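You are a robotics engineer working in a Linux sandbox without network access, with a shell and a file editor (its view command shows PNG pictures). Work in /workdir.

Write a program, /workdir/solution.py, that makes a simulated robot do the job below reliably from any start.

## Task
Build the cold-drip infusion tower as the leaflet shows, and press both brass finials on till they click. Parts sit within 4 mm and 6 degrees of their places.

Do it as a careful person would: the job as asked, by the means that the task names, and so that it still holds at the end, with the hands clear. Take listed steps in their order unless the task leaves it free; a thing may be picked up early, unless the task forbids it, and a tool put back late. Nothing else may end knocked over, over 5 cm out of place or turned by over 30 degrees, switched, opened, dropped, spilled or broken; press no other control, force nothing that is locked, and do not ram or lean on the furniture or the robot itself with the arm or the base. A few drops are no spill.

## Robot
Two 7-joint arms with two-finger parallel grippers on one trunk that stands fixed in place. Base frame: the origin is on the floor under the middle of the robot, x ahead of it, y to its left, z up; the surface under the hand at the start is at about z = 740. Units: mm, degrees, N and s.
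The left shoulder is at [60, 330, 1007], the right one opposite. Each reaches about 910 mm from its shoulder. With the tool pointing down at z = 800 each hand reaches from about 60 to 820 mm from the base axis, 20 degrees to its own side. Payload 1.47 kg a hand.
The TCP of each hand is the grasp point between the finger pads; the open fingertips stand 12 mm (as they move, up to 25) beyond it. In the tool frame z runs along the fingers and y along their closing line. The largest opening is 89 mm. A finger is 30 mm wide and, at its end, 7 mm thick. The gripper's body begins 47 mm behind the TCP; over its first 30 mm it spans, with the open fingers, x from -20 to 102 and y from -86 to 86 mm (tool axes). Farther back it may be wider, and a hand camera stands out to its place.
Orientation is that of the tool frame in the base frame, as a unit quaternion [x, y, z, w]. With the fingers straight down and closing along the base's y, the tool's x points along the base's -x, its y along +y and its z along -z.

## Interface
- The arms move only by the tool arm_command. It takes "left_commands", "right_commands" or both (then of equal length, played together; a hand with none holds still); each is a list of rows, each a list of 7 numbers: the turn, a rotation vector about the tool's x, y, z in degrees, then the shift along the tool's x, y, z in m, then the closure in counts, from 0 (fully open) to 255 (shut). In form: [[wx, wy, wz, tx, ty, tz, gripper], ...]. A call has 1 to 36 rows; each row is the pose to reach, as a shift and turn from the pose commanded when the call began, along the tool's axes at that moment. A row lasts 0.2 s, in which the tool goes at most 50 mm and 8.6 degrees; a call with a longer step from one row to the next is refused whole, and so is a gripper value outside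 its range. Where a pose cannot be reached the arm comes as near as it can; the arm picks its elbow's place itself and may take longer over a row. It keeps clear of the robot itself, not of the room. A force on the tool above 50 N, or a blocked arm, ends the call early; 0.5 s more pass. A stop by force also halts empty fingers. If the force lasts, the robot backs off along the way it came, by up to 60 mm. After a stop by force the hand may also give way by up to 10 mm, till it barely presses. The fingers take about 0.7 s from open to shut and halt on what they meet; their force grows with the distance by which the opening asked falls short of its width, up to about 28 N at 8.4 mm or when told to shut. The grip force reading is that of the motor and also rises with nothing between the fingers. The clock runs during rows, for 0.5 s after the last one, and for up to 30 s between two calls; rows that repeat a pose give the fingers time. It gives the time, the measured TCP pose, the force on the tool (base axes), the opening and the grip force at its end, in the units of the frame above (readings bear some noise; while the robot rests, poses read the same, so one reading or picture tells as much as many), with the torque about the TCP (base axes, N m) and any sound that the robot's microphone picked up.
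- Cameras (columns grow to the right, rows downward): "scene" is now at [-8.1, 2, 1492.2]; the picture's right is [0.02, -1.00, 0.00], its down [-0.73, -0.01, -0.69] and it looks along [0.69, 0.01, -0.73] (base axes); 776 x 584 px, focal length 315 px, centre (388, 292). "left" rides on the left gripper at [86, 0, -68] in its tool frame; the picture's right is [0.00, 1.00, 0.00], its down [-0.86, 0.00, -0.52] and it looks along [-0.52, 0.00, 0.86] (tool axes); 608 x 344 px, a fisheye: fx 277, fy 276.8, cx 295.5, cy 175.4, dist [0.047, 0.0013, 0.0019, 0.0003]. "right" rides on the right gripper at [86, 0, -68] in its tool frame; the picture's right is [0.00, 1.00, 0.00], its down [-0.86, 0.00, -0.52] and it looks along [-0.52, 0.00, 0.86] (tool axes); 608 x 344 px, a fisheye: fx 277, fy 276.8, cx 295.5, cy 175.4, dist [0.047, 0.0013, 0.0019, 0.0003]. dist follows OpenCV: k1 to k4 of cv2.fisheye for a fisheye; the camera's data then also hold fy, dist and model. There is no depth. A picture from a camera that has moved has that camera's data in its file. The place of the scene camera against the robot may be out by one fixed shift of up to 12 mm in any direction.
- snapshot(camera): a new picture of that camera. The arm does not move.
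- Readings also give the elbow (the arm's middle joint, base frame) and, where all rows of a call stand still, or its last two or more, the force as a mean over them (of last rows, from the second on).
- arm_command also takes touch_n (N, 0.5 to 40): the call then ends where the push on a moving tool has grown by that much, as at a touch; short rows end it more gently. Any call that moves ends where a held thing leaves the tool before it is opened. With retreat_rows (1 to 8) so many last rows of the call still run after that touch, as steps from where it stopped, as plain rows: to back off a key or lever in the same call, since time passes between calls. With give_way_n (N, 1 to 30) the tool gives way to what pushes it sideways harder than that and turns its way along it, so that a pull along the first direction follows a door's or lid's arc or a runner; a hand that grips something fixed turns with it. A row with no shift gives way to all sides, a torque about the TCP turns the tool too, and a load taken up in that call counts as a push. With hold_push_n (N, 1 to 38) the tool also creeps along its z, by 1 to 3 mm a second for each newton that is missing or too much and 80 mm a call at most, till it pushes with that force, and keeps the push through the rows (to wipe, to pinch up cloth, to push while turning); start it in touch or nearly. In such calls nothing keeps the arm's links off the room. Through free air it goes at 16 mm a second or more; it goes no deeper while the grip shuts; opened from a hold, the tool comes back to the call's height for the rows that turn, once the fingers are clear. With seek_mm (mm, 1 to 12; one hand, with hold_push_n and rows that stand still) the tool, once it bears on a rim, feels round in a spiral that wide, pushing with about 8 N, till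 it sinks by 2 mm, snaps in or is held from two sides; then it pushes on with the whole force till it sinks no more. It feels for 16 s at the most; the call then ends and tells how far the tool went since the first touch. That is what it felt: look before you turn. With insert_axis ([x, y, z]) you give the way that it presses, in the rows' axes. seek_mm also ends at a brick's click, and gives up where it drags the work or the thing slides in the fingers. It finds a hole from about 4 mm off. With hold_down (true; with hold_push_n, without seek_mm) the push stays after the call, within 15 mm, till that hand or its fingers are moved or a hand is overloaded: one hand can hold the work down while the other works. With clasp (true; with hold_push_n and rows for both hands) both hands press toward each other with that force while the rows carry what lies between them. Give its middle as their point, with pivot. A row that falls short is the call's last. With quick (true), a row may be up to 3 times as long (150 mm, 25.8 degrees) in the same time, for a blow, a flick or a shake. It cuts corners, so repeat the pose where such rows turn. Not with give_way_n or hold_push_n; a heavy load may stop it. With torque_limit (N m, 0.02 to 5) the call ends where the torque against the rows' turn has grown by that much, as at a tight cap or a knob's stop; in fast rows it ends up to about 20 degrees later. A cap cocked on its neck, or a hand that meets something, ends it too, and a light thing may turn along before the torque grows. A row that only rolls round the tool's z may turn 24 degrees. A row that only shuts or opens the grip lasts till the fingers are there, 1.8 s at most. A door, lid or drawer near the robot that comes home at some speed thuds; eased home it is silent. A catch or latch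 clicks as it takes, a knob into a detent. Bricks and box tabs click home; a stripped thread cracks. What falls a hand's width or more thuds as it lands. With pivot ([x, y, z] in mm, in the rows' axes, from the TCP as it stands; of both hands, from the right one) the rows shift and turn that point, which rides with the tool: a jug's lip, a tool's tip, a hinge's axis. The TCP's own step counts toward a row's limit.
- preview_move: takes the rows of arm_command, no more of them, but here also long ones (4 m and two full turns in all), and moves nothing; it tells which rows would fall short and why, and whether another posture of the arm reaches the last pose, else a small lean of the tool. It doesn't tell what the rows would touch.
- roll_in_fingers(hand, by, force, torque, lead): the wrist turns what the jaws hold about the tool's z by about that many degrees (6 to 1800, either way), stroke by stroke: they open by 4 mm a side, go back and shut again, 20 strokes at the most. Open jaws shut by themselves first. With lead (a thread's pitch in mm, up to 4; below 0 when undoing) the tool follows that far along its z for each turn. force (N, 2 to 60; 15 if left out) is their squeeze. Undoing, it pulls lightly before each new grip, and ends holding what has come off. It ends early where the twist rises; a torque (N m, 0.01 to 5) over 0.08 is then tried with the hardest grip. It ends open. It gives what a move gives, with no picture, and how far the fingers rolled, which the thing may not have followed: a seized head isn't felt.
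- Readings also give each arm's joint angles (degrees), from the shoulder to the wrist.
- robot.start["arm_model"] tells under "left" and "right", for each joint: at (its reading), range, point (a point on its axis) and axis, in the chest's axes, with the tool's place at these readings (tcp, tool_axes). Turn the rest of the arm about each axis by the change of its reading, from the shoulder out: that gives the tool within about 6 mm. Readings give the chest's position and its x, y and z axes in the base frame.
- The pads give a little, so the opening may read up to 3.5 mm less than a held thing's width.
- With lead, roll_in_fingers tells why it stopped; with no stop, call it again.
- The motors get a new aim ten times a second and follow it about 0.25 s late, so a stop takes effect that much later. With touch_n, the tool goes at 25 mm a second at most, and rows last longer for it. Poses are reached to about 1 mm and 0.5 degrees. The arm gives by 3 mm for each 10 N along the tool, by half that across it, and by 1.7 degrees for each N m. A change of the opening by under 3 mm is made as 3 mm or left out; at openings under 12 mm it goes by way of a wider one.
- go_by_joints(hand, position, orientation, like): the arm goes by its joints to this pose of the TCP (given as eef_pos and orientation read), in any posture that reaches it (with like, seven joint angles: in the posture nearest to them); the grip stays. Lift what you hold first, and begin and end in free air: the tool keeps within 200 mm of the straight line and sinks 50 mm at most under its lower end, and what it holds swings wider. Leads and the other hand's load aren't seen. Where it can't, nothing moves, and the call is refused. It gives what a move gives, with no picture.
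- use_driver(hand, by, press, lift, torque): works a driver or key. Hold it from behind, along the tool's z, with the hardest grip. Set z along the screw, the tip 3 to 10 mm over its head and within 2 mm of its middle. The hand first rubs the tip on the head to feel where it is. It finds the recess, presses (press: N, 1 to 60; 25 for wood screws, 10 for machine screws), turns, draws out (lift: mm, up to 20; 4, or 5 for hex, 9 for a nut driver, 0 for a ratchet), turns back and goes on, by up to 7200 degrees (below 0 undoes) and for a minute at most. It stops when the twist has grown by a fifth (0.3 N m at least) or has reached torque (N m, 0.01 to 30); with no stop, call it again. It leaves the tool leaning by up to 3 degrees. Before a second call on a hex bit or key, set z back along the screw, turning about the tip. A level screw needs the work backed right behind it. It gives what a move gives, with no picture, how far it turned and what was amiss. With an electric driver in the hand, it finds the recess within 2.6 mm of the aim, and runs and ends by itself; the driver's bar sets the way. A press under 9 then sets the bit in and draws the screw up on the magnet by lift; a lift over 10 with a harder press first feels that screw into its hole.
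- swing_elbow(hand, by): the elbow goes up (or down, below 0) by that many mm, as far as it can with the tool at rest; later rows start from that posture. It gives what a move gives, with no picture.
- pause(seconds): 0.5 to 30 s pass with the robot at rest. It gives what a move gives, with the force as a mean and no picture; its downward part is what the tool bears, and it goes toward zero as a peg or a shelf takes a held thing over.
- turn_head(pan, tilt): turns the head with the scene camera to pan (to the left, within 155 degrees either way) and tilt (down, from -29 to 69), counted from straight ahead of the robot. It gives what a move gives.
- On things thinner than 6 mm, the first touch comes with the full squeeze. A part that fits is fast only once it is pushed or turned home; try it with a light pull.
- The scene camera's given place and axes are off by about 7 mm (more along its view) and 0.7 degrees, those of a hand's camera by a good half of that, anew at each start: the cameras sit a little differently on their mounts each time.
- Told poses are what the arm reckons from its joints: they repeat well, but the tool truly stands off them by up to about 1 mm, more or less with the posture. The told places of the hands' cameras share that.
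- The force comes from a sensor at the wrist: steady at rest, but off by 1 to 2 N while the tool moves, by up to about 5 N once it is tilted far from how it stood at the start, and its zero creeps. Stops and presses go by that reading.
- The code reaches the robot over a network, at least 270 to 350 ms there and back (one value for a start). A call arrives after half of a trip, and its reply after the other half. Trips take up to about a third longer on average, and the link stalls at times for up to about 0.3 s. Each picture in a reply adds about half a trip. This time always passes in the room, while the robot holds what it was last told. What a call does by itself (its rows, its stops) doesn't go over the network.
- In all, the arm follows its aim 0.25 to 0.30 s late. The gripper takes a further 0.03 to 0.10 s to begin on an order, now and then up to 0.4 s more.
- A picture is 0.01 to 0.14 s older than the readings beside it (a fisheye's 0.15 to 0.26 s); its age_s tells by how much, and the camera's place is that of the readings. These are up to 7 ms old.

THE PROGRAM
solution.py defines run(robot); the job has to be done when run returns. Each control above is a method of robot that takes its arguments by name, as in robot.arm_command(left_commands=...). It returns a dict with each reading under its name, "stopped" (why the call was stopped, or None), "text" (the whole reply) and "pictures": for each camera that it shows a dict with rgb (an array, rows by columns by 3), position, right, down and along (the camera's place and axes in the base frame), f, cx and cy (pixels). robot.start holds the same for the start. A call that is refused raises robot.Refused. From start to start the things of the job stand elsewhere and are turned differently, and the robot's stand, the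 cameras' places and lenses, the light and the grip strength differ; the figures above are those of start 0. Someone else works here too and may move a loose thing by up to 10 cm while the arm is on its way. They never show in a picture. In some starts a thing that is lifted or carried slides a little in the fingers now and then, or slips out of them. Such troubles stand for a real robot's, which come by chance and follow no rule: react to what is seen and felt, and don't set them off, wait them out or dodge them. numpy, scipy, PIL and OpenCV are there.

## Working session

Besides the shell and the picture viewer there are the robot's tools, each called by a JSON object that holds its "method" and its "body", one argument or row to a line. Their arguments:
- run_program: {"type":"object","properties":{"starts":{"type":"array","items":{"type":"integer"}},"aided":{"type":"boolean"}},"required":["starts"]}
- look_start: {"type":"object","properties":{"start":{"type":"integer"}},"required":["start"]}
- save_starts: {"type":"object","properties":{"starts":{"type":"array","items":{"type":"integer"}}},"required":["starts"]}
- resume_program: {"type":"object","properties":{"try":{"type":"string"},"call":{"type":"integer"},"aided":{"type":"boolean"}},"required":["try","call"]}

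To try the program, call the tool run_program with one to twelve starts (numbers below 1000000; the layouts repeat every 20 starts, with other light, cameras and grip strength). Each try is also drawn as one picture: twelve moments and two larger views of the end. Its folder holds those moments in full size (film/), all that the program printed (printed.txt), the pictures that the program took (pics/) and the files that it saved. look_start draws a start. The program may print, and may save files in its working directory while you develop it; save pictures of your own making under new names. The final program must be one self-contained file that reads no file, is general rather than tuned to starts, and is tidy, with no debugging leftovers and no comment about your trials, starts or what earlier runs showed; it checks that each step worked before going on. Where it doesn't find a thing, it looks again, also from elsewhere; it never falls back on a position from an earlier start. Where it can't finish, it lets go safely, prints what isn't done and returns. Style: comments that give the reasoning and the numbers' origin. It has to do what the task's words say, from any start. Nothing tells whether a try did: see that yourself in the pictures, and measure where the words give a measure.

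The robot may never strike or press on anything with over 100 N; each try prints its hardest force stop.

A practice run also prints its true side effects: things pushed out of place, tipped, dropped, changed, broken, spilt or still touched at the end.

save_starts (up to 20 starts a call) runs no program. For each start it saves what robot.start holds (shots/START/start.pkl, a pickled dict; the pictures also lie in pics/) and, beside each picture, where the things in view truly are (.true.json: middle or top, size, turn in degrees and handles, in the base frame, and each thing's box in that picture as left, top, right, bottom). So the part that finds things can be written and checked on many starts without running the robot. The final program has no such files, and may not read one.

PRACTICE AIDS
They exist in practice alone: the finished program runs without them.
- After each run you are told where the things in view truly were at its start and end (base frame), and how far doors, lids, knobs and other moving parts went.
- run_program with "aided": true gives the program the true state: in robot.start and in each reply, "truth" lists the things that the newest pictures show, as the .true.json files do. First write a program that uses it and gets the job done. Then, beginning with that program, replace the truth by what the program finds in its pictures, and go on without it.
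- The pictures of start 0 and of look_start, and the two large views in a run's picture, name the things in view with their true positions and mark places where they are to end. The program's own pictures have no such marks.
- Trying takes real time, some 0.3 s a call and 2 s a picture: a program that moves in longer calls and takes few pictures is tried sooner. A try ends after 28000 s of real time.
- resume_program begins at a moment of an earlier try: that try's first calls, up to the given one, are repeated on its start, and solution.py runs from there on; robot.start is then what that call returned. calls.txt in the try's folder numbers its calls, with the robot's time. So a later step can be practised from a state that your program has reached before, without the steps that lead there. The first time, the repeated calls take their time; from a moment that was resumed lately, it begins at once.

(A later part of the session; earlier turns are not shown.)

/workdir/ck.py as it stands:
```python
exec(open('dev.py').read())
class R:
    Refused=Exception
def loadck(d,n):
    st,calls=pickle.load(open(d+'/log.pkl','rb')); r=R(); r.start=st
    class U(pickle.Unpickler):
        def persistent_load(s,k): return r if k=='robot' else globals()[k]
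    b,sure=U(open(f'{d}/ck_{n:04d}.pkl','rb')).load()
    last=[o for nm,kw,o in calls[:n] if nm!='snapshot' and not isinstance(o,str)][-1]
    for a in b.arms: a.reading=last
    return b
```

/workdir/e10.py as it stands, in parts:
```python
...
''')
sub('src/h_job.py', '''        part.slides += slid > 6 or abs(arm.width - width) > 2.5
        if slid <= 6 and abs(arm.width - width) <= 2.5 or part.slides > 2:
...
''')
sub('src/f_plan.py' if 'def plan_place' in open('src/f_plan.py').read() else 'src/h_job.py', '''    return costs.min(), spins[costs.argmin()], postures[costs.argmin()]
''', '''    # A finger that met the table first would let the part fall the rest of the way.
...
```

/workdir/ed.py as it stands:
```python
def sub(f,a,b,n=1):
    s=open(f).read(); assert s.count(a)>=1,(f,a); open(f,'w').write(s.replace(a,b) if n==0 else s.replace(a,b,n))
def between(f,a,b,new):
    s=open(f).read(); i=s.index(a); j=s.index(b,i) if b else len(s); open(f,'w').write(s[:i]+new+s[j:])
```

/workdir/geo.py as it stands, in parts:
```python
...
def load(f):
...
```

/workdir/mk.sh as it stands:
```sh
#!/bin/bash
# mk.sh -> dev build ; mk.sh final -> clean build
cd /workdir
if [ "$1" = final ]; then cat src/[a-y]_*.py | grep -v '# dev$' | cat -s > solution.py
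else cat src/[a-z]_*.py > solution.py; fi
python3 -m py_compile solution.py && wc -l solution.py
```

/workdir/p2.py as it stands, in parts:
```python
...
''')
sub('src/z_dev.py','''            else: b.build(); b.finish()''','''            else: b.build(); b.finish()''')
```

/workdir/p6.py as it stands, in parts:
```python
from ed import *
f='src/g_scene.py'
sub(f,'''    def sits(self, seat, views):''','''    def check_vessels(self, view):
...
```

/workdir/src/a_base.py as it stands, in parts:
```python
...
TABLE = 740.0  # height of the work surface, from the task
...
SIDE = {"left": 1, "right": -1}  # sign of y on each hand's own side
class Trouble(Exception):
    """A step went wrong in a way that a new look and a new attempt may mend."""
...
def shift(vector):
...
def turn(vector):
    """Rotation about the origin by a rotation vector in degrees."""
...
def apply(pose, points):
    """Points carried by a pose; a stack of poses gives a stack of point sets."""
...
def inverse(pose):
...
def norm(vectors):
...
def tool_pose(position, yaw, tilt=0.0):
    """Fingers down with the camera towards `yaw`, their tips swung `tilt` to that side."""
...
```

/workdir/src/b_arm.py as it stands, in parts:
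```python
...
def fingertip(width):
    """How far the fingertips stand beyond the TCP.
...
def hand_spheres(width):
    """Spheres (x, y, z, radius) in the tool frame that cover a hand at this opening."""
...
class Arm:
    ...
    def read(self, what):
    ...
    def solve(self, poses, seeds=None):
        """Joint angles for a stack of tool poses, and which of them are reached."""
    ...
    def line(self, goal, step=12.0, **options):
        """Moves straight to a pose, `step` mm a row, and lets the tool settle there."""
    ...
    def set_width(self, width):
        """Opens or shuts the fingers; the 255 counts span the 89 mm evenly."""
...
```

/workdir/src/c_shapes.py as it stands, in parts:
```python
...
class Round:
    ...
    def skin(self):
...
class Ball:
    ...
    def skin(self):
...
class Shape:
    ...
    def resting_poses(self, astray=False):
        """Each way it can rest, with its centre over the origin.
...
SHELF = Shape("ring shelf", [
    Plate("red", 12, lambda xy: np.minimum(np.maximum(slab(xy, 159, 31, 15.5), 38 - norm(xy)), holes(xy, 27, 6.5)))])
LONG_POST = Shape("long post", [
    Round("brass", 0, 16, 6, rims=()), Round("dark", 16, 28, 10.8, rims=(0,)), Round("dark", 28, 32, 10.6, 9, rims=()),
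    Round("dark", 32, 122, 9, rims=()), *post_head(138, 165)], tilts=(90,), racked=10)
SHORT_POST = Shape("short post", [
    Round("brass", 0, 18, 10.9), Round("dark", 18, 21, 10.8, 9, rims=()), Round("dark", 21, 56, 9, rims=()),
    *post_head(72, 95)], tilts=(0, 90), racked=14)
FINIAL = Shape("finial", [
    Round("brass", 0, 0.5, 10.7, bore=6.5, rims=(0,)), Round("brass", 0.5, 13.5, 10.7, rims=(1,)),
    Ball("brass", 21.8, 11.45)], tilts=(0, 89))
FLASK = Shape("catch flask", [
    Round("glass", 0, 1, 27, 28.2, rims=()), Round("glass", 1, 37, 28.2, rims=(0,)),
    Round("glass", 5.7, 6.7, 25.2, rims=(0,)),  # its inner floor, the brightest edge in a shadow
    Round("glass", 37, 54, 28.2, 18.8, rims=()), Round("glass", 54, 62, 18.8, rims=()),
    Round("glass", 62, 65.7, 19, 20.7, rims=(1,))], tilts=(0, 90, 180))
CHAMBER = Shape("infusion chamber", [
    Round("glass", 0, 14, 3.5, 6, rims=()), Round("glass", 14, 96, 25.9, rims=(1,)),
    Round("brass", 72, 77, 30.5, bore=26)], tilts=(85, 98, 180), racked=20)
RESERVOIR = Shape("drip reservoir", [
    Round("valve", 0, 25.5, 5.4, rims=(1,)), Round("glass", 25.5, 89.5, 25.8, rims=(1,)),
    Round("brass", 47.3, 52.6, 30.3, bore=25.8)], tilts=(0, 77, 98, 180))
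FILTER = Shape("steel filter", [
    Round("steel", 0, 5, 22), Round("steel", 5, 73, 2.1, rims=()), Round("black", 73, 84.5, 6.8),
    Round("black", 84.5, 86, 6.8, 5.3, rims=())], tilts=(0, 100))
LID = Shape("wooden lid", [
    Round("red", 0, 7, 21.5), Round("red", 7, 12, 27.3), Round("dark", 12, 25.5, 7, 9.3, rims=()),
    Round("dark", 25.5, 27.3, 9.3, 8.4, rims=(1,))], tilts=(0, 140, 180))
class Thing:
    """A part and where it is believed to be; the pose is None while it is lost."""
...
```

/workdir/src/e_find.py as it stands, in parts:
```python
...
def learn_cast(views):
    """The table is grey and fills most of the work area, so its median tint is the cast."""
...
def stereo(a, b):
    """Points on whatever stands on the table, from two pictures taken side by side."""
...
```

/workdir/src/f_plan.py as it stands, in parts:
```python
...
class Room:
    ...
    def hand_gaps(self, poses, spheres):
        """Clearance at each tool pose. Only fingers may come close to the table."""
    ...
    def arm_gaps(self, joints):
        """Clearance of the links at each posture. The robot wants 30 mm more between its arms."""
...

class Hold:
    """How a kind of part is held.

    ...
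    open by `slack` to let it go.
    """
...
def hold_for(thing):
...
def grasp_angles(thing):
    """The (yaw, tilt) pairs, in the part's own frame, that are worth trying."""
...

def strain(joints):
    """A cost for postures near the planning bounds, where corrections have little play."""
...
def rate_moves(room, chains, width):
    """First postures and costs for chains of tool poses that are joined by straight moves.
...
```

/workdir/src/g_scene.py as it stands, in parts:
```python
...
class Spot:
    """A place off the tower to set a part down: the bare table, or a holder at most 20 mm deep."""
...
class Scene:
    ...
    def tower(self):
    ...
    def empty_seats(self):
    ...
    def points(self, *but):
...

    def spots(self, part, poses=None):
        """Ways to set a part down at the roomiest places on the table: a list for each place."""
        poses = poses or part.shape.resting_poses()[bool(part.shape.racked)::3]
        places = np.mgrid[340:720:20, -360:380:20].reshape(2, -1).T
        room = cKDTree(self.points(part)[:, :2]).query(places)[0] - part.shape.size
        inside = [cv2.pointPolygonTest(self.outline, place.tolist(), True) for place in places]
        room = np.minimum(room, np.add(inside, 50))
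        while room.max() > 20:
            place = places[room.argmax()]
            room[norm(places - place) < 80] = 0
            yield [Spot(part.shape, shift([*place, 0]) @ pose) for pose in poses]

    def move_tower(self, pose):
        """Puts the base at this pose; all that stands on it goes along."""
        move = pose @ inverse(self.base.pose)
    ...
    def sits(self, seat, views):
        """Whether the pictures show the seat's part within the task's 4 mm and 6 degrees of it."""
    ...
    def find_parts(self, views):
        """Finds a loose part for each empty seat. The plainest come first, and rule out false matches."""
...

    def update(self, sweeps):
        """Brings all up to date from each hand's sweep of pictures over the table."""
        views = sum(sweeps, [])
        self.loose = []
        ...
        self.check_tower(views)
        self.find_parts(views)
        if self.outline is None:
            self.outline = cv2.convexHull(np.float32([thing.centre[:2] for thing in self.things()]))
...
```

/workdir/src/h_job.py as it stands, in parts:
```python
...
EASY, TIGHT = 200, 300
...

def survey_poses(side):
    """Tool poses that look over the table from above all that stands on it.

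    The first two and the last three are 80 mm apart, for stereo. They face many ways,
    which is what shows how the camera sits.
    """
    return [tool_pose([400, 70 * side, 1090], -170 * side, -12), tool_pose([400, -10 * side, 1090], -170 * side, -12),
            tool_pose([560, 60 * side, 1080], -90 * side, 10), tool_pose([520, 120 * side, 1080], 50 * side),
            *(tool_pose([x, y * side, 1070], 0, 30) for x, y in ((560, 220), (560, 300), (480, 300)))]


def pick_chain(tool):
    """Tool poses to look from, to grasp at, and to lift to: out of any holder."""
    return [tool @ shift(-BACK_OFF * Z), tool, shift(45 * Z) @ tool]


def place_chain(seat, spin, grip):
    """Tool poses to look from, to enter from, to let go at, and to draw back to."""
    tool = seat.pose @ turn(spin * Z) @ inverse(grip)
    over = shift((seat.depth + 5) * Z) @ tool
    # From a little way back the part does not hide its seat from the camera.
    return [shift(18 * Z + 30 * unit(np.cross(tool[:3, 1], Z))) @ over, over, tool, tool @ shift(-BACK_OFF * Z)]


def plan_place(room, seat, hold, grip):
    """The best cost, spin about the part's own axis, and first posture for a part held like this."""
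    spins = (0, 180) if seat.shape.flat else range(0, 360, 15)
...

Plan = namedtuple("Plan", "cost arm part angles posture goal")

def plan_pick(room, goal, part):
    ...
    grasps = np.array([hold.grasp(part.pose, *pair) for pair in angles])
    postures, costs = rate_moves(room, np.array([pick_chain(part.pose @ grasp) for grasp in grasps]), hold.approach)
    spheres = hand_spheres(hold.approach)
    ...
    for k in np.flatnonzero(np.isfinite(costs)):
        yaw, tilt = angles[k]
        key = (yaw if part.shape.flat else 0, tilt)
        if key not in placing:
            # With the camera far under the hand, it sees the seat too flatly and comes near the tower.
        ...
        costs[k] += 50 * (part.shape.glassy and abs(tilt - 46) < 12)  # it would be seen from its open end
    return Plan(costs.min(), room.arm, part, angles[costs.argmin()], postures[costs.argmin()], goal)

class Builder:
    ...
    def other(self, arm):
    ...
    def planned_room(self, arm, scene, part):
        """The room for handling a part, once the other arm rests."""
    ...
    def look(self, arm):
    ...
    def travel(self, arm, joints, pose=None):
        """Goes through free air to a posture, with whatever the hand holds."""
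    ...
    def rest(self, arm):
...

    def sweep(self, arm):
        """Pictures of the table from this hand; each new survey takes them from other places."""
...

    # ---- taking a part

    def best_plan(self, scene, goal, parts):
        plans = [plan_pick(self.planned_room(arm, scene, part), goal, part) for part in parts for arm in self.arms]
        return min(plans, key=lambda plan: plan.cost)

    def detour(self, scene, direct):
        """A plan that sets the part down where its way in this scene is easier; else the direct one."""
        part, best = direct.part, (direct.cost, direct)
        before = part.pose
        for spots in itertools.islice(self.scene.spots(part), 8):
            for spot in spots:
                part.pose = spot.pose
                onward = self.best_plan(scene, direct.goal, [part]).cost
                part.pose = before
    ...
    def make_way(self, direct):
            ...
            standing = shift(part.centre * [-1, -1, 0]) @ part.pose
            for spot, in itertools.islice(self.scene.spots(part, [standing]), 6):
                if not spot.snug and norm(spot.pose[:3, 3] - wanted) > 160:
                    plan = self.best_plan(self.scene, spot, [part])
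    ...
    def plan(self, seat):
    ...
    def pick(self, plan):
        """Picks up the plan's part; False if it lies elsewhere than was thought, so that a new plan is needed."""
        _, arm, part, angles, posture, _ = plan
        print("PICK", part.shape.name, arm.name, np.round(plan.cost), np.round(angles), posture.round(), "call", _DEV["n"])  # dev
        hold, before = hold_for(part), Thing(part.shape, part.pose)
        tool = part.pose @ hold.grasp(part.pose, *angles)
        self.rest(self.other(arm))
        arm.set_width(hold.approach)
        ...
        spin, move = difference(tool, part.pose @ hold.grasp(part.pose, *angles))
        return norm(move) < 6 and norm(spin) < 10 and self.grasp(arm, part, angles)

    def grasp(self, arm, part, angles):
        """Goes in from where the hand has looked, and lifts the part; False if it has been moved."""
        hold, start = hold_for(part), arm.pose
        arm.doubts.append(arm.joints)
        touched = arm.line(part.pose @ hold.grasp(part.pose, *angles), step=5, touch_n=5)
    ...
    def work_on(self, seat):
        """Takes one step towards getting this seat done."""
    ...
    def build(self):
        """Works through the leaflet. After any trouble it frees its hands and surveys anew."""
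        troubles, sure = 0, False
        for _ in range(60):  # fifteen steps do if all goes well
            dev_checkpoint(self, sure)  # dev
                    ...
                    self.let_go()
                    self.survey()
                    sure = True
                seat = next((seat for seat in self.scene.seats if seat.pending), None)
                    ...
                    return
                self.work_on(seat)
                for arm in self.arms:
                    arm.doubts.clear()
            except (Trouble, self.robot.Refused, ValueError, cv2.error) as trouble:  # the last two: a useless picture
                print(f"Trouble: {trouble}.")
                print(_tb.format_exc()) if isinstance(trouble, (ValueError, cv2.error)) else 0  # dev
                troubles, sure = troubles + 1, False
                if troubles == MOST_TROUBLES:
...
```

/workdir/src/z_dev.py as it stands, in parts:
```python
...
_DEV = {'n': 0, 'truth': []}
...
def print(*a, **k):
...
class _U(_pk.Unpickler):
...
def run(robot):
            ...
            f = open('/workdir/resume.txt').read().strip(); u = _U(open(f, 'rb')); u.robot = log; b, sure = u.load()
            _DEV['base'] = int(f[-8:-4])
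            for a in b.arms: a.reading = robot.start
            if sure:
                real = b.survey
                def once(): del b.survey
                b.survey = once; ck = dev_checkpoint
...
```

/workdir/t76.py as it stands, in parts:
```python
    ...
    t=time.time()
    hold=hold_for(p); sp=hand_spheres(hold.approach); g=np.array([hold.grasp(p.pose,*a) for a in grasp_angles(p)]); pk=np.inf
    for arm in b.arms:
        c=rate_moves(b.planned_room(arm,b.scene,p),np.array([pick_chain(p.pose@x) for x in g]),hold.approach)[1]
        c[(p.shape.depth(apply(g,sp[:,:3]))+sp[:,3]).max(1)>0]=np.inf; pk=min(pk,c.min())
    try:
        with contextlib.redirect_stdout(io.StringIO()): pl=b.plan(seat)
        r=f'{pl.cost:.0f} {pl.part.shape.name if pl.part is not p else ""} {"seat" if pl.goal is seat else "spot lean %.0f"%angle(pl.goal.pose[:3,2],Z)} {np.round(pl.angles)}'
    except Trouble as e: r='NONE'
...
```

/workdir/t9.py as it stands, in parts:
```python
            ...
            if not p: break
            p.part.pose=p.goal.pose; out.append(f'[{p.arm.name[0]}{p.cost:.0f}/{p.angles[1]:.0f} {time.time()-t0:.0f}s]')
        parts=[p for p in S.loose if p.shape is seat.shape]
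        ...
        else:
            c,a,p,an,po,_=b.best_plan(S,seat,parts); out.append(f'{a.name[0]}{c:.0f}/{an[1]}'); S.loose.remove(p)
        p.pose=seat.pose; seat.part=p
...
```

```bash
cd /workdir && cp -r src old/src_ctx10b && cat > e11.py <<'EOF'
from ed import *
F='src/f_plan.py'; H='src/h_job.py'; G='src/g_scene.py'
between(F,'class Hold:','def strain(', '''def downward(thing):
    """The heading, round a lying part's own axis, in which the table is."""
    return np.degrees(np.arctan2(-thing.pose[2, 1], -thing.pose[2, 0]))


class Hold:
    """How a kind of part is held.

    The pads close on `width` at `height` above its foot, `depth` from the fingertips,
    and the fingers stay above `ledge`, where it is wider or sits in something. They
    are wider by `gape` on their way in, and by `slack` to let it go.
    """

    def __init__(self, width, height, depth, ledge=-np.inf, gape=20.0, slack=9.0):
        self.width, self.height, self.depth, self.ledge = width, height, depth, ledge
        self.approach, self.release = min(width + gape, 89), min(width + slack, 89)
        self.tip = fingertip(width)
        self.corners = np.array([[x, y, self.tip] for x in (15, -15) for y in (width / 2, -width / 2)])

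    def choices(self, thing):
        """The (yaw, tilt) pairs, in the part's own frame, that are worth trying."""
        if thing.shape.flat:
            # Across the ring, no farther round than keeps the fingers off the shelf's arms.
            return [(end + yaw, tilt) for end in (0, 180) for yaw in (0, 15, -15, 30, -30) for tilt in (0, 15, 30, -15, -30)]
        if thing.lean < 20:
            angles = itertools.product(range(0, 360, 15), (0, 10, 20, 30, 42, 70, -15, -30))
        elif thing.lean > 160:
            angles = itertools.product(range(0, 360, 15), (180, 165, 150, 135, 120, -165, -150, -135, -120))
        else:
            # A part that lies is taken with the jaws closing level and the hand leaning 60 degrees at most.
            angles = [(downward(thing) + 90 - 90 * side, side * tilt) for side in (1, -1) for tilt in range(0, 181, 5)
                      if abs(tilt - thing.lean) < 61]
        # The camera looks at the pads 46 degrees off the fingers; along that line a finial's ball hides its socket.
        return [(yaw, tilt) for yaw, tilt in angles if thing.shape is not FINIAL or abs(tilt - 46) > 21]

    def shallowness(self, grasp):
        """How much too near to the pads' edges the part is gripped; a slide would lose it."""
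        x, _, z = apply(inverse(grasp), self.height * Z)[0]
        return round(max(self.depth - (self.tip - z), abs(x) - 5, 0), 1)

    def off_table(self, pose, grasp):
        """The grasp, raised if need be till the fingertips are just clear of the table."""
        return shift(max(TABLE + 1.5 - apply(pose @ grasp, self.corners)[:, 2].min(), 0) * pose[2, :3]) @ grasp

    def grasp(self, pose, yaw, tilt):
        """The tool's pose in the part's own frame, for a part that rests at `pose`."""
        grasps = []
        # Leaning fingers reach lowest with one corner, so they may do better off their middle.
        for aside in (0, 4, -4, 8, -8):
            grasp = tool_pose(self.height * Z, yaw, tilt) @ shift([aside, 0, self.depth - self.tip])
            grasp = shift(max(self.ledge - apply(grasp, self.corners)[:, 2].min(), 0) * Z) @ grasp
            grasps.append(self.off_table(pose, grasp))
        return min(grasps, key=self.shallowness)


class EndHold(Hold):
    """A hold on the two ends of a lying part that has no room at its sides."""

    def choices(self, thing):
        return [(downward(thing) + 90 - 90 * side + lean, 90 * side, aside)
                for side in (1, -1) for lean in range(-45, 46, 5) for aside in (0, 7, -7)]

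    def grasp(self, pose, yaw, tilt, aside=0):
        endways = tool_pose(self.height * Z, yaw, tilt) @ turn(90 * Z)
        return self.off_table(pose, endways @ shift([aside, 0, self.depth - self.tip]))


# The filter is let go in the chamber's 48 mm mouth, where fingers opened any wider would wedge.
HOLDS = {
    FLASK: Hold(56, 24, 12, 10), LONG_POST: Hold(22, 131, 18, 30), SHORT_POST: Hold(22, 62, 18, 20),
    SHELF: Hold(76, 6, 4, 2.5), CHAMBER: Hold(52, 88, 10, 78), FILTER: Hold(14, 83.5, 6, 77.5, slack=4.5),
    FINIAL: Hold(23, 21.8, 10, 3), RESERVOIR: Hold(51, 72, 14, 55), LID: Hold(19, 23, 9, 14)}
# For parts that lie hemmed in or upside down. Most of these serve only to set the part down elsewhere.
SPARE_HOLDS = {
    FLASK: [Hold(56, 20, 12)], LONG_POST: [Hold(20, 85, 9, gape=14), Hold(20, 45, 9, gape=14)],
    SHORT_POST: [Hold(20, 35, 9, gape=14)], CHAMBER: [Hold(52, 40, 14)], FILTER: [Hold(14, 80, 5)],
    FINIAL: [Hold(23, 21.8, 10, 3, gape=11), EndHold(33, 16.6, 10, gape=11)],
    RESERVOIR: [Hold(61, 50, 14)], LID: [Hold(55, 9.5, 8, 7.5)]}


def holds_for(thing):
    """The holds to try, in order. Once a part is upside down, the usual place to hold is on the table."""
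    if thing.lean < 20 or thing.shape.flat:
        return [HOLDS[thing.shape]]
    return [HOLDS[thing.shape]] * (thing.lean < 125) + SPARE_HOLDS[thing.shape]


''')
sub(F,'''    return [HOLDS[thing.shape]] * (thing.lean < 125) + SPARE_HOLDS[thing.shape]''','''    return SPARE_HOLDS[thing.shape] if thing.lean > 125 else [HOLDS[thing.shape], *SPARE_HOLDS[thing.shape]]''')
between(H,'Plan = namedtuple(','    postures, costs = rate_moves(room, np.array([pick_chain','''Plan = namedtuple("Plan", "cost arm part hold choice posture goal")


def plan_pick(room, goal, part, hold):
    """The best plan for this room's arm to bring a part to a seat or a spot."""
    choices = hold.choices(part)
    grasps = np.array([hold.grasp(part.pose, *choice) for choice in choices])
''')
sub(H,'''        yaw, tilt = angles[k]
        key = (yaw if part.shape.flat else 0, tilt)
''','''        tilt, key = choices[k][1], choices[k][0 if part.shape.flat else 1:]  # a round part goes in at any yaw
''')
sub(H,'return Plan(costs.min(), room.arm, part, angles[costs.argmin()], postures[costs.argmin()], goal)','return Plan(costs.min(), room.arm, part, hold, choices[costs.argmin()], postures[costs.argmin()], goal)')
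between(H,'    def best_plan(','    def detour(','''    def best_plan(self, scene, goal, parts):
        """The cheapest way for either arm to bring one of these parts; spare holds are a last resort."""
        plans = []
        for part in parts:
            rooms = [self.planned_room(arm, scene, part) for arm in self.arms]
            for rank, hold in enumerate(holds_for(part)):
                if rank == 0 or min(plan.cost for plan in plans) > TIGHT:
                    found = [plan_pick(room, goal, part, hold) for room in rooms]
                    plans += [plan._replace(cost=plan.cost + 100 * bool(rank)) for plan in found]
        return min(plans, key=lambda plan: plan.cost)

''')
sub(H,'''            for spot, in itertools.islice(self.scene.spots(part, [standing]), 6):
''','''            for spot in itertools.chain(*itertools.islice(self.scene.spots(part, [standing]), 6)):
''')
sub(H,'''        _, arm, part, angles, posture, _ = plan
''','''        _, arm, part, hold, choice, posture, _ = plan
''')
sub(H,'np.round(plan.cost), np.round(angles), posture','np.round(plan.cost), np.round(choice), hold.height, hold.approach, posture')
sub(H,'''        hold, before = hold_for(part), Thing(part.shape, part.pose)
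        tool = part.pose @ hold.grasp(part.pose, *angles)
''','''        before, tool = Thing(part.shape, part.pose), part.pose @ hold.grasp(part.pose, *choice)
''')
sub(H,'self.grasp(arm, part, angles)','self.grasp(arm, part, hold, choice)')
sub(H,'def grasp(self, arm, part, angles):','def grasp(self, arm, part, hold, choice):')
sub(H,'''        hold, start = hold_for(part), arm.pose
''','''        start = arm.pose
''')
sub(H,'hold.grasp(part.pose, *angles)','hold.grasp(part.pose, *choice)',0)
between(G,'    def spots(','    def move_tower(','''    def spots(self, part, poses=None):
        """Ways to set a part down at the roomiest places on the table: a list for each place."""
        poses = poses or part.shape.resting_poses()[bool(part.shape.racked)::3]
        places, taken = np.mgrid[340:720:20, -360:380:20].reshape(2, -1).T, cKDTree(self.points(part)[:, :2])
        inside = [cv2.pointPolygonTest(self.outline, place.tolist(), True) for place in places]
        # A long part needs its room one way only, so each of its poses is checked by itself.
        room = np.minimum(taken.query(places)[0] - min(part.shape.size, 35), np.add(inside, 50))
        while room.max() > 20:
            place = places[room.argmax()]
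            room[norm(places - place) < 80] = 0
            spots = [Spot(part.shape, shift([*place, 0]) @ pose) for pose in poses]
            yield [spot for spot in spots if taken.query(apply(spot.pose, part.shape.skin)[:, :2])[0].min() > 15]

''')
sub(G,'''    def update(self, sweeps):
        """Brings all up to date from each hand's sweep of pictures over the table."""
''','''    def update(self, sweeps, close_views=()):
        """Brings all up to date from each hand's sweep of pictures over the table."""
''')
sub(G,'self.find_parts(views)\n','self.find_parts([*views, *close_views])\n')
between(H,'def survey_poses(','def pick_chain(','''def survey_poses(side):
    """Tool poses that look over the table from above all that stands on it.

    The first two and the last three are 80 mm apart, for stereo. They face many ways,
    which is what shows how the camera sits.
    """
    return [tool_pose([400, 70 * side, 1090], -170 * side, -12), tool_pose([400, -10 * side, 1090], -170 * side, -12),
            tool_pose([560, 60 * side, 1080], -90 * side, 10), tool_pose([520, 120 * side, 1080], 50 * side),
            *(tool_pose([x, y * side, 1070], 0, 30) for x, y in ((560, 220), (560, 300), (480, 300)))]


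def close_poses(room, aside):
    """Tool poses that look at this arm's side of the table patch by patch, also behind the tower."""
    poses = []
    for x, y in itertools.product((340, 570, 800), (-50, 160, 370)):
        patch = aside + [x, y * SIDE[room.arm.name], TABLE + 30]
        # The patch is then in the picture's middle, and the fingertips stay above the tallest loose part.
        options = np.array([tool_pose(patch, yaw, tilt) @ shift([60, 0, -190])
                            for yaw in range(0, 360, 30) for tilt in (0, 20, 40)])
        costs = rate_moves(room, np.stack([options, options], 1), 89)[1]
        if costs.min() < EASY / 2:
            poses.append(options[costs.argmin()])
    return poses


''')
between(H,'    def sweep(','    # ---- taking a part','''    def sweep(self, arm, closely=False):
        """Pictures of the table from this hand; each new survey takes them from other places."""
        top = self.scene.points()[:, 2].max(initial=0) if self.scene.base else 0
        aside = 45 * turn(137 * self.surveys * Z)[:3, 0] * (self.surveys > 0)
        raised, views = shift(aside + np.clip(top - 1010, 0, 40) * Z), []
        self.rest(self.other(arm))
        for pose in close_poses(self.room(arm), aside) if closely else raised @ survey_poses(SIDE[arm.name]):
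            posture, reached = arm.solve(pose[None])
            if reached[0] and self.room(arm).arm_gaps(posture)[0] > 5:
                self.travel(arm, posture[0], pose)
                views.append(self.look(arm))
        return views

    def survey(self, closely):
        """Finds where all is. To look `closely` takes longer, but shows what is faint or hidden from afar."""
        for arm in self.arms:
            if arm.closure:
                self.rest(arm)
                arm.set_width(89)
        sweeps = [self.sweep(arm) for arm in self.arms]
        for views in sweeps:
            learn_cast(views)
        self.surveys += 1
        self.scene.update(sweeps)
        if closely:
            self.scene.update(sweeps, [view for arm in self.arms for view in self.sweep(arm, closely)])

''')
sub(H,'''        troubles, sure = 0, False
''','''        troubles, in_a_row, sure = 0, 0, False
''')
sub(H,'''                    self.survey()
''','''                    self.survey(closely=in_a_row > 1)
''')
sub(H,'''                self.work_on(seat)
                for arm in self.arms:
''','''                self.work_on(seat)
                in_a_row = 0
                for arm in self.arms:
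''')
sub(H,'troubles, sure = troubles + 1, False','troubles, in_a_row, sure = troubles + 1, in_a_row + 1, False')
sub('src/z_dev.py','def once(): del b.survey','def once(closely): del b.survey')
sub('t9.py','c,a,p,an,po,_=b.best_plan','c,a,p,h,an,po,_=b.best_plan'); sub('t9.py','p.angles[1]','p.choice[1]')
sub('t76.py','''    hold=hold_for(p); sp=hand_spheres(hold.approach); g=np.array([hold.grasp(p.pose,*a) for a in grasp_angles(p)]); pk=np.inf
    for arm in b.arms:
''','''    pk=np.inf
    for arm,hold in itertools.product(b.arms,holds_for(p)):
        sp=hand_spheres(hold.approach); g=np.array([hold.grasp(p.pose,*a) for a in hold.choices(p)])
''')
sub('t76.py','{np.round(pl.angles)}','{np.round(pl.choice)} h{pl.hold.height}')
EOF
python3 e11.py && ./mk.sh && grep -n "hold_for\|grasp_angles\|OVERTURNED\|angles" src/*.py | grep -v "^src/b_arm" | cut -c1-170
```

```text
2006 solution.py
src/e_find.py:221:    # Both are redrawn so that a point shows in the same row: columns are angles along the baseline.
src/f_plan.py:127:            angles = itertools.product(range(0, 360, 15), (0, 10, 20, 30, 42, 70, -15, -30))
src/f_plan.py:129:            angles = itertools.product(range(0, 360, 15), (180, 165, 150, 135, 120, -165, -150, -135, -120))
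src/f_plan.py:132:            angles = [(downward(thing) + 90 - 90 * side, side * tilt) for side in (1, -1) for tilt in range(0, 181, 5)
src/f_plan.py:135:        return [(yaw, tilt) for yaw, tilt in angles if thing.shape is not FINIAL or abs(tilt - 46) > 21]
src/h_job.py:400:        angles = np.array(list(itertools.product(range(0, 360, 15), range(0, 61, 15))))
src/h_job.py:401:        chains = np.array([[shift(40 * Z) @ tool(*pair), tool(*pair)] for pair in angles])
src/h_job.py:405:            k = np.argmin(costs + angles[:, 1])
src/h_job.py:406:            plans.append((costs[k] + angles[k, 1], angles[k], postures[k], arm))
```

```bash
cd /workdir && export OMP_NUM_THREADS=1 OPENBLAS_NUM_THREADS=1
python3 - <<'EOF'
from ed import *
sub('src/z_dev.py',"            _DEV['base'] = int(f[-8:-4])\n","            _DEV['base'] = int(f[-8:-4]); b.__dict__.setdefault('early_moves', 0)\n")
sub('ck.py',"    for a in b.arms: a.reading=last\n","    for a in b.arms: a.reading=last\n    b.__dict__.setdefault('early_moves',0)\n")
EOF
./mk.sh; nohup timeout 3000 python3 -u t76.py 0 > o1.txt 2>&1 &
cd /workdir; export OMP_NUM_THREADS=1 OPENBLAS_NUM_THREADS=1; nohup timeout 3000 python3 -u t76.py 1 > o2.txt 2>&1 &
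sleep 570; cat /workdir/o1.txt /workdir/o2.txt
```

```text
2006 solution.py
238 long post [760. 375. 751.] 90 pick only 73.0 -> 210  spot lean 90 [180. -90.] h85 35s
236 long post [540. 208. 751.] 90 pick only inf -> NONE 123s
226 long post [776. 453. 751.] 90 pick only 19.0 -> 171  spot lean 90 [ 0. 95.] h85 87s
200 long post [735. 306. 751.] 90 pick only 24.0 -> 243  seat [ 0. 80.] h85 1s
184 long post [711. 430. 751.] 90 pick only 17.0 -> 252  spot lean 90 [180. -85.] h131 84s
238 infusion chamber [ 773. -253.  769.] 85 pick only 29.0 -> 75  spot lean 85 [  0. 100.] h88 66s
232 infusion chamber [ 487. -169.  769.] 85 pick only inf -> NONE 85s
226 infusion chamber [ 776. -162.  769.] 85 pick only 94.0 -> 161  spot lean 98 [  0. 125.] h88 36s
194 infusion chamber [ 627. -121.  774.] 98 pick only 39.0 -> 97  spot lean 85 [ 180. -100.] h88 38s
237 long post [745. 322. 751.] 90 pick only 17.0 -> 181  spot lean 90 [180. -90.] h85 100s
235 long post [597. 388. 751.] 90 pick only inf -> NONE 114s
233 long post [818. 357. 751.] 90 pick only inf -> NONE 54s
227 long post [815. 193. 751.] 90 pick only 20.0 -> 200  spot lean 90 [  0. 105.] h85 81s
221 long post [720. 366. 751.] 90 pick only 23.0 -> 283  seat [ 0. 85.] h131 1s
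```

```bash
sleep 575; cd /workdir; tail -n +10 o1.txt; tail -n +6 o2.txt
```

```text
182 infusion chamber [ 594. -153.  769.] 85 pick only 499.0 -> 628  spot lean 85 [180. -50.] h88 388s
238 steel filter [676.  73. 755.] 100 pick only 29.0 -> 121  spot lean 100 [  0. 115.] h83.5 222s
237 infusion chamber [ 793. -328.  774.] 98 pick only 213.0 -> 242  spot lean 98 [  0. 115.] h88 314s
235 infusion chamber [ 587. -198.  774.] 98 pick only inf -> NONE 380s
233 infusion chamber [ 701. -136.  774.] 98 pick only 48.0 -> 176  spot lean 98 [  0. 105.] h40 78s
```

```bash
cd /workdir; pkill -f t76.py; export OMP_NUM_THREADS=1 OPENBLAS_NUM_THREADS=1; cat > t77.py <<'EOF'
exec(open('ck.py').read())
B=[x for x in pickle.load(open('v/lying0.pkl','rb')) if x[2]=='steel filter']
d,n,name,pose=B[0]
b=loadck(d,n); seat=next(s for s in b.scene.seats if s.pending)
p=[p for p in b.scene.loose if p.shape.name==name and p.pose is not None][0]; p.pose=pose
for h in holds_for(p):
    print(h.height,[(c[1],float(h.shallowness(h.grasp(p.pose,*c)))) for c in h.choices(p) if c[1]>0])
spots=next(b.scene.spots(p))
for goal in [seat]+spots:
    out=[]
    for h in holds_for(p):
        pl=min((plan_pick(b.planned_room(a,b.scene,p),goal,p,h) for a in b.arms),key=lambda q:q.cost); out.append((round(pl.cost,0),pl.choice[1]))
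    p.pose=goal.pose; on=b.best_plan(b.scene,seat,[p]) if goal is not seat else None; p.pose=pose
    print(goal.pose[:3,2:].T.round(1).tolist(),out,on and (round(on.cost,0),on.choice[1],on.hold.height))
EOF
python3 -u t77.py
```

```text
83.5 [(40, 10.8), (45, 11.6), (50, 12.0), (55, 12.1), (60, 11.8), (65, 11.1), (70, 10.1), (75, 8.8), (80, 7.2), (85, 5.4), (90, 3.5), (95, 3.1), (100, 2.4), (105, 1.5), (110, 1.0), (115, 1.7), (120, 2.5), (125, 3.2), (130, 3.6), (135, 3.8), (140, 3.9), (145, 3.9), (150, 3.7), (155, 3.8), (160, 4.2)]
80 [(40, 3.2), (45, 2.9), (50, 2.9), (55, 2.9), (60, 2.9), (65, 2.7), (70, 2.3), (75, 1.8), (80, 1.2), (85, 0.5), (90, 0.0), (95, 0.0), (100, 0.0), (105, 0.0), (110, 0.0), (115, 0.5), (120, 1.2), (125, 1.8), (130, 2.3), (135, 2.7), (140, 2.9), (145, 2.9), (150, 2.9), (155, 2.9), (160, 3.2)]
[[0.0, 0.0, 1.0], [562.2, -112.5, 846.0]] [(np.float64(inf), 40), (np.float64(inf), 40)] None
[[0.0, 0.0, 1.0], [540.0, 100.0, 740.0]] [(np.float64(inf), 40), (np.float64(inf), 40)] (np.float64(73.0), 0, 83.5)
[[0.8, 0.6, -0.2], [507.6, 72.8, 762.5]] [(np.float64(109.0), 115), (np.float64(78.0), 115)] (np.float64(inf), 40, 83.5)
[[-0.2, 1.0, -0.2], [547.4, 58.3, 762.5]] [(np.float64(107.0), -110), (np.float64(84.0), 115)] (np.float64(1477.0), 85, 83.5)
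[[-0.9, 0.3, -0.2], [579.8, 85.5, 762.5]] [(np.float64(102.0), -110), (np.float64(80.0), -105)] (np.float64(1474.0), 85, 83.5)
[[-0.8, -0.6, -0.2], [572.4, 127.2, 762.5]] [(np.float64(108.0), -110), (np.float64(80.0), 115)] (np.float64(1474.0), 85, 83.5)
[[0.2, -1.0, -0.2], [532.6, 141.7, 762.5]] [(np.float64(107.0), 115), (np.float64(76.0), 115)] (np.float64(inf), 40, 83.5)
[[0.9, -0.3, -0.2], [500.2, 114.5, 762.5]] [(np.float64(110.0), 115), (np.float64(79.0), 115)] (np.float64(1465.0), 85, 83.5)
```

```bash
cd /workdir; cat >> src/z_dev.py <<'EOF'

# practice of the recovery: the program itself lets one part fall over, once (only while /workdir/drop.txt exists)
if _os.path.exists('/workdir/drop.txt'):
    for _k, _name in enumerate(open('/workdir/drop.txt').read().split()):
        try: _os.mkdir(f'/workdir/v/drop_{_k}'); break
        except FileExistsError: pass
    _target, _place = globals()[_name], Builder.place
    def place(b, arm, seat):
        part = arm.load
        if part.shape is _target and seat.on and 'dropped' not in _DEV:
            _DEV['dropped'] = 1; rng = np.random.default_rng(int(abs(arm.pose[0, 3]) * 100))
            load = apply(arm.grip, part.shape.skin[::5]); sp = np.vstack([hand_spheres(arm.hold.approach), np.column_stack([load, np.full(len(load), 2)])])
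            for _ in range(60):
                goal = shift(32 * turn(rng.uniform(0, 360) * Z)[:3, 0]) @ arm.pose @ turn(rng.choice([-1, 1]) * (8 if part.shape.height > 100 else 20) * Y)
                if b.room(arm).hand_gaps(goal[None], sp)[0] > 4 and arm.solve(goal[None], arm.joints)[1][0]: break
            arm.line(goal); arm.load = part.pose = None
            arm.set_width(arm.hold.approach + 10); arm.line(shift(40 * Z) @ arm.pose)
            raise Trouble('practice: let the ' + part.shape.name + ' fall')
        _place(b, arm, seat)
        if seat.on and part.shape is _target and not any(s.shape is _target for s in b.scene.empty_seats()):
            print('Trouble: none, practice part is in'); raise ZeroDivisionError
    Builder.place = place
EOF
echo "LONG_POST LONG_POST LONG_POST LONG_POST SHORT_POST SHORT_POST SHORT_POST CHAMBER CHAMBER FILTER RESERVOIR RESERVOIR" > drop.txt; rm -rf v/drop_*; ./mk.sh
```

```text
2028 solution.py
```

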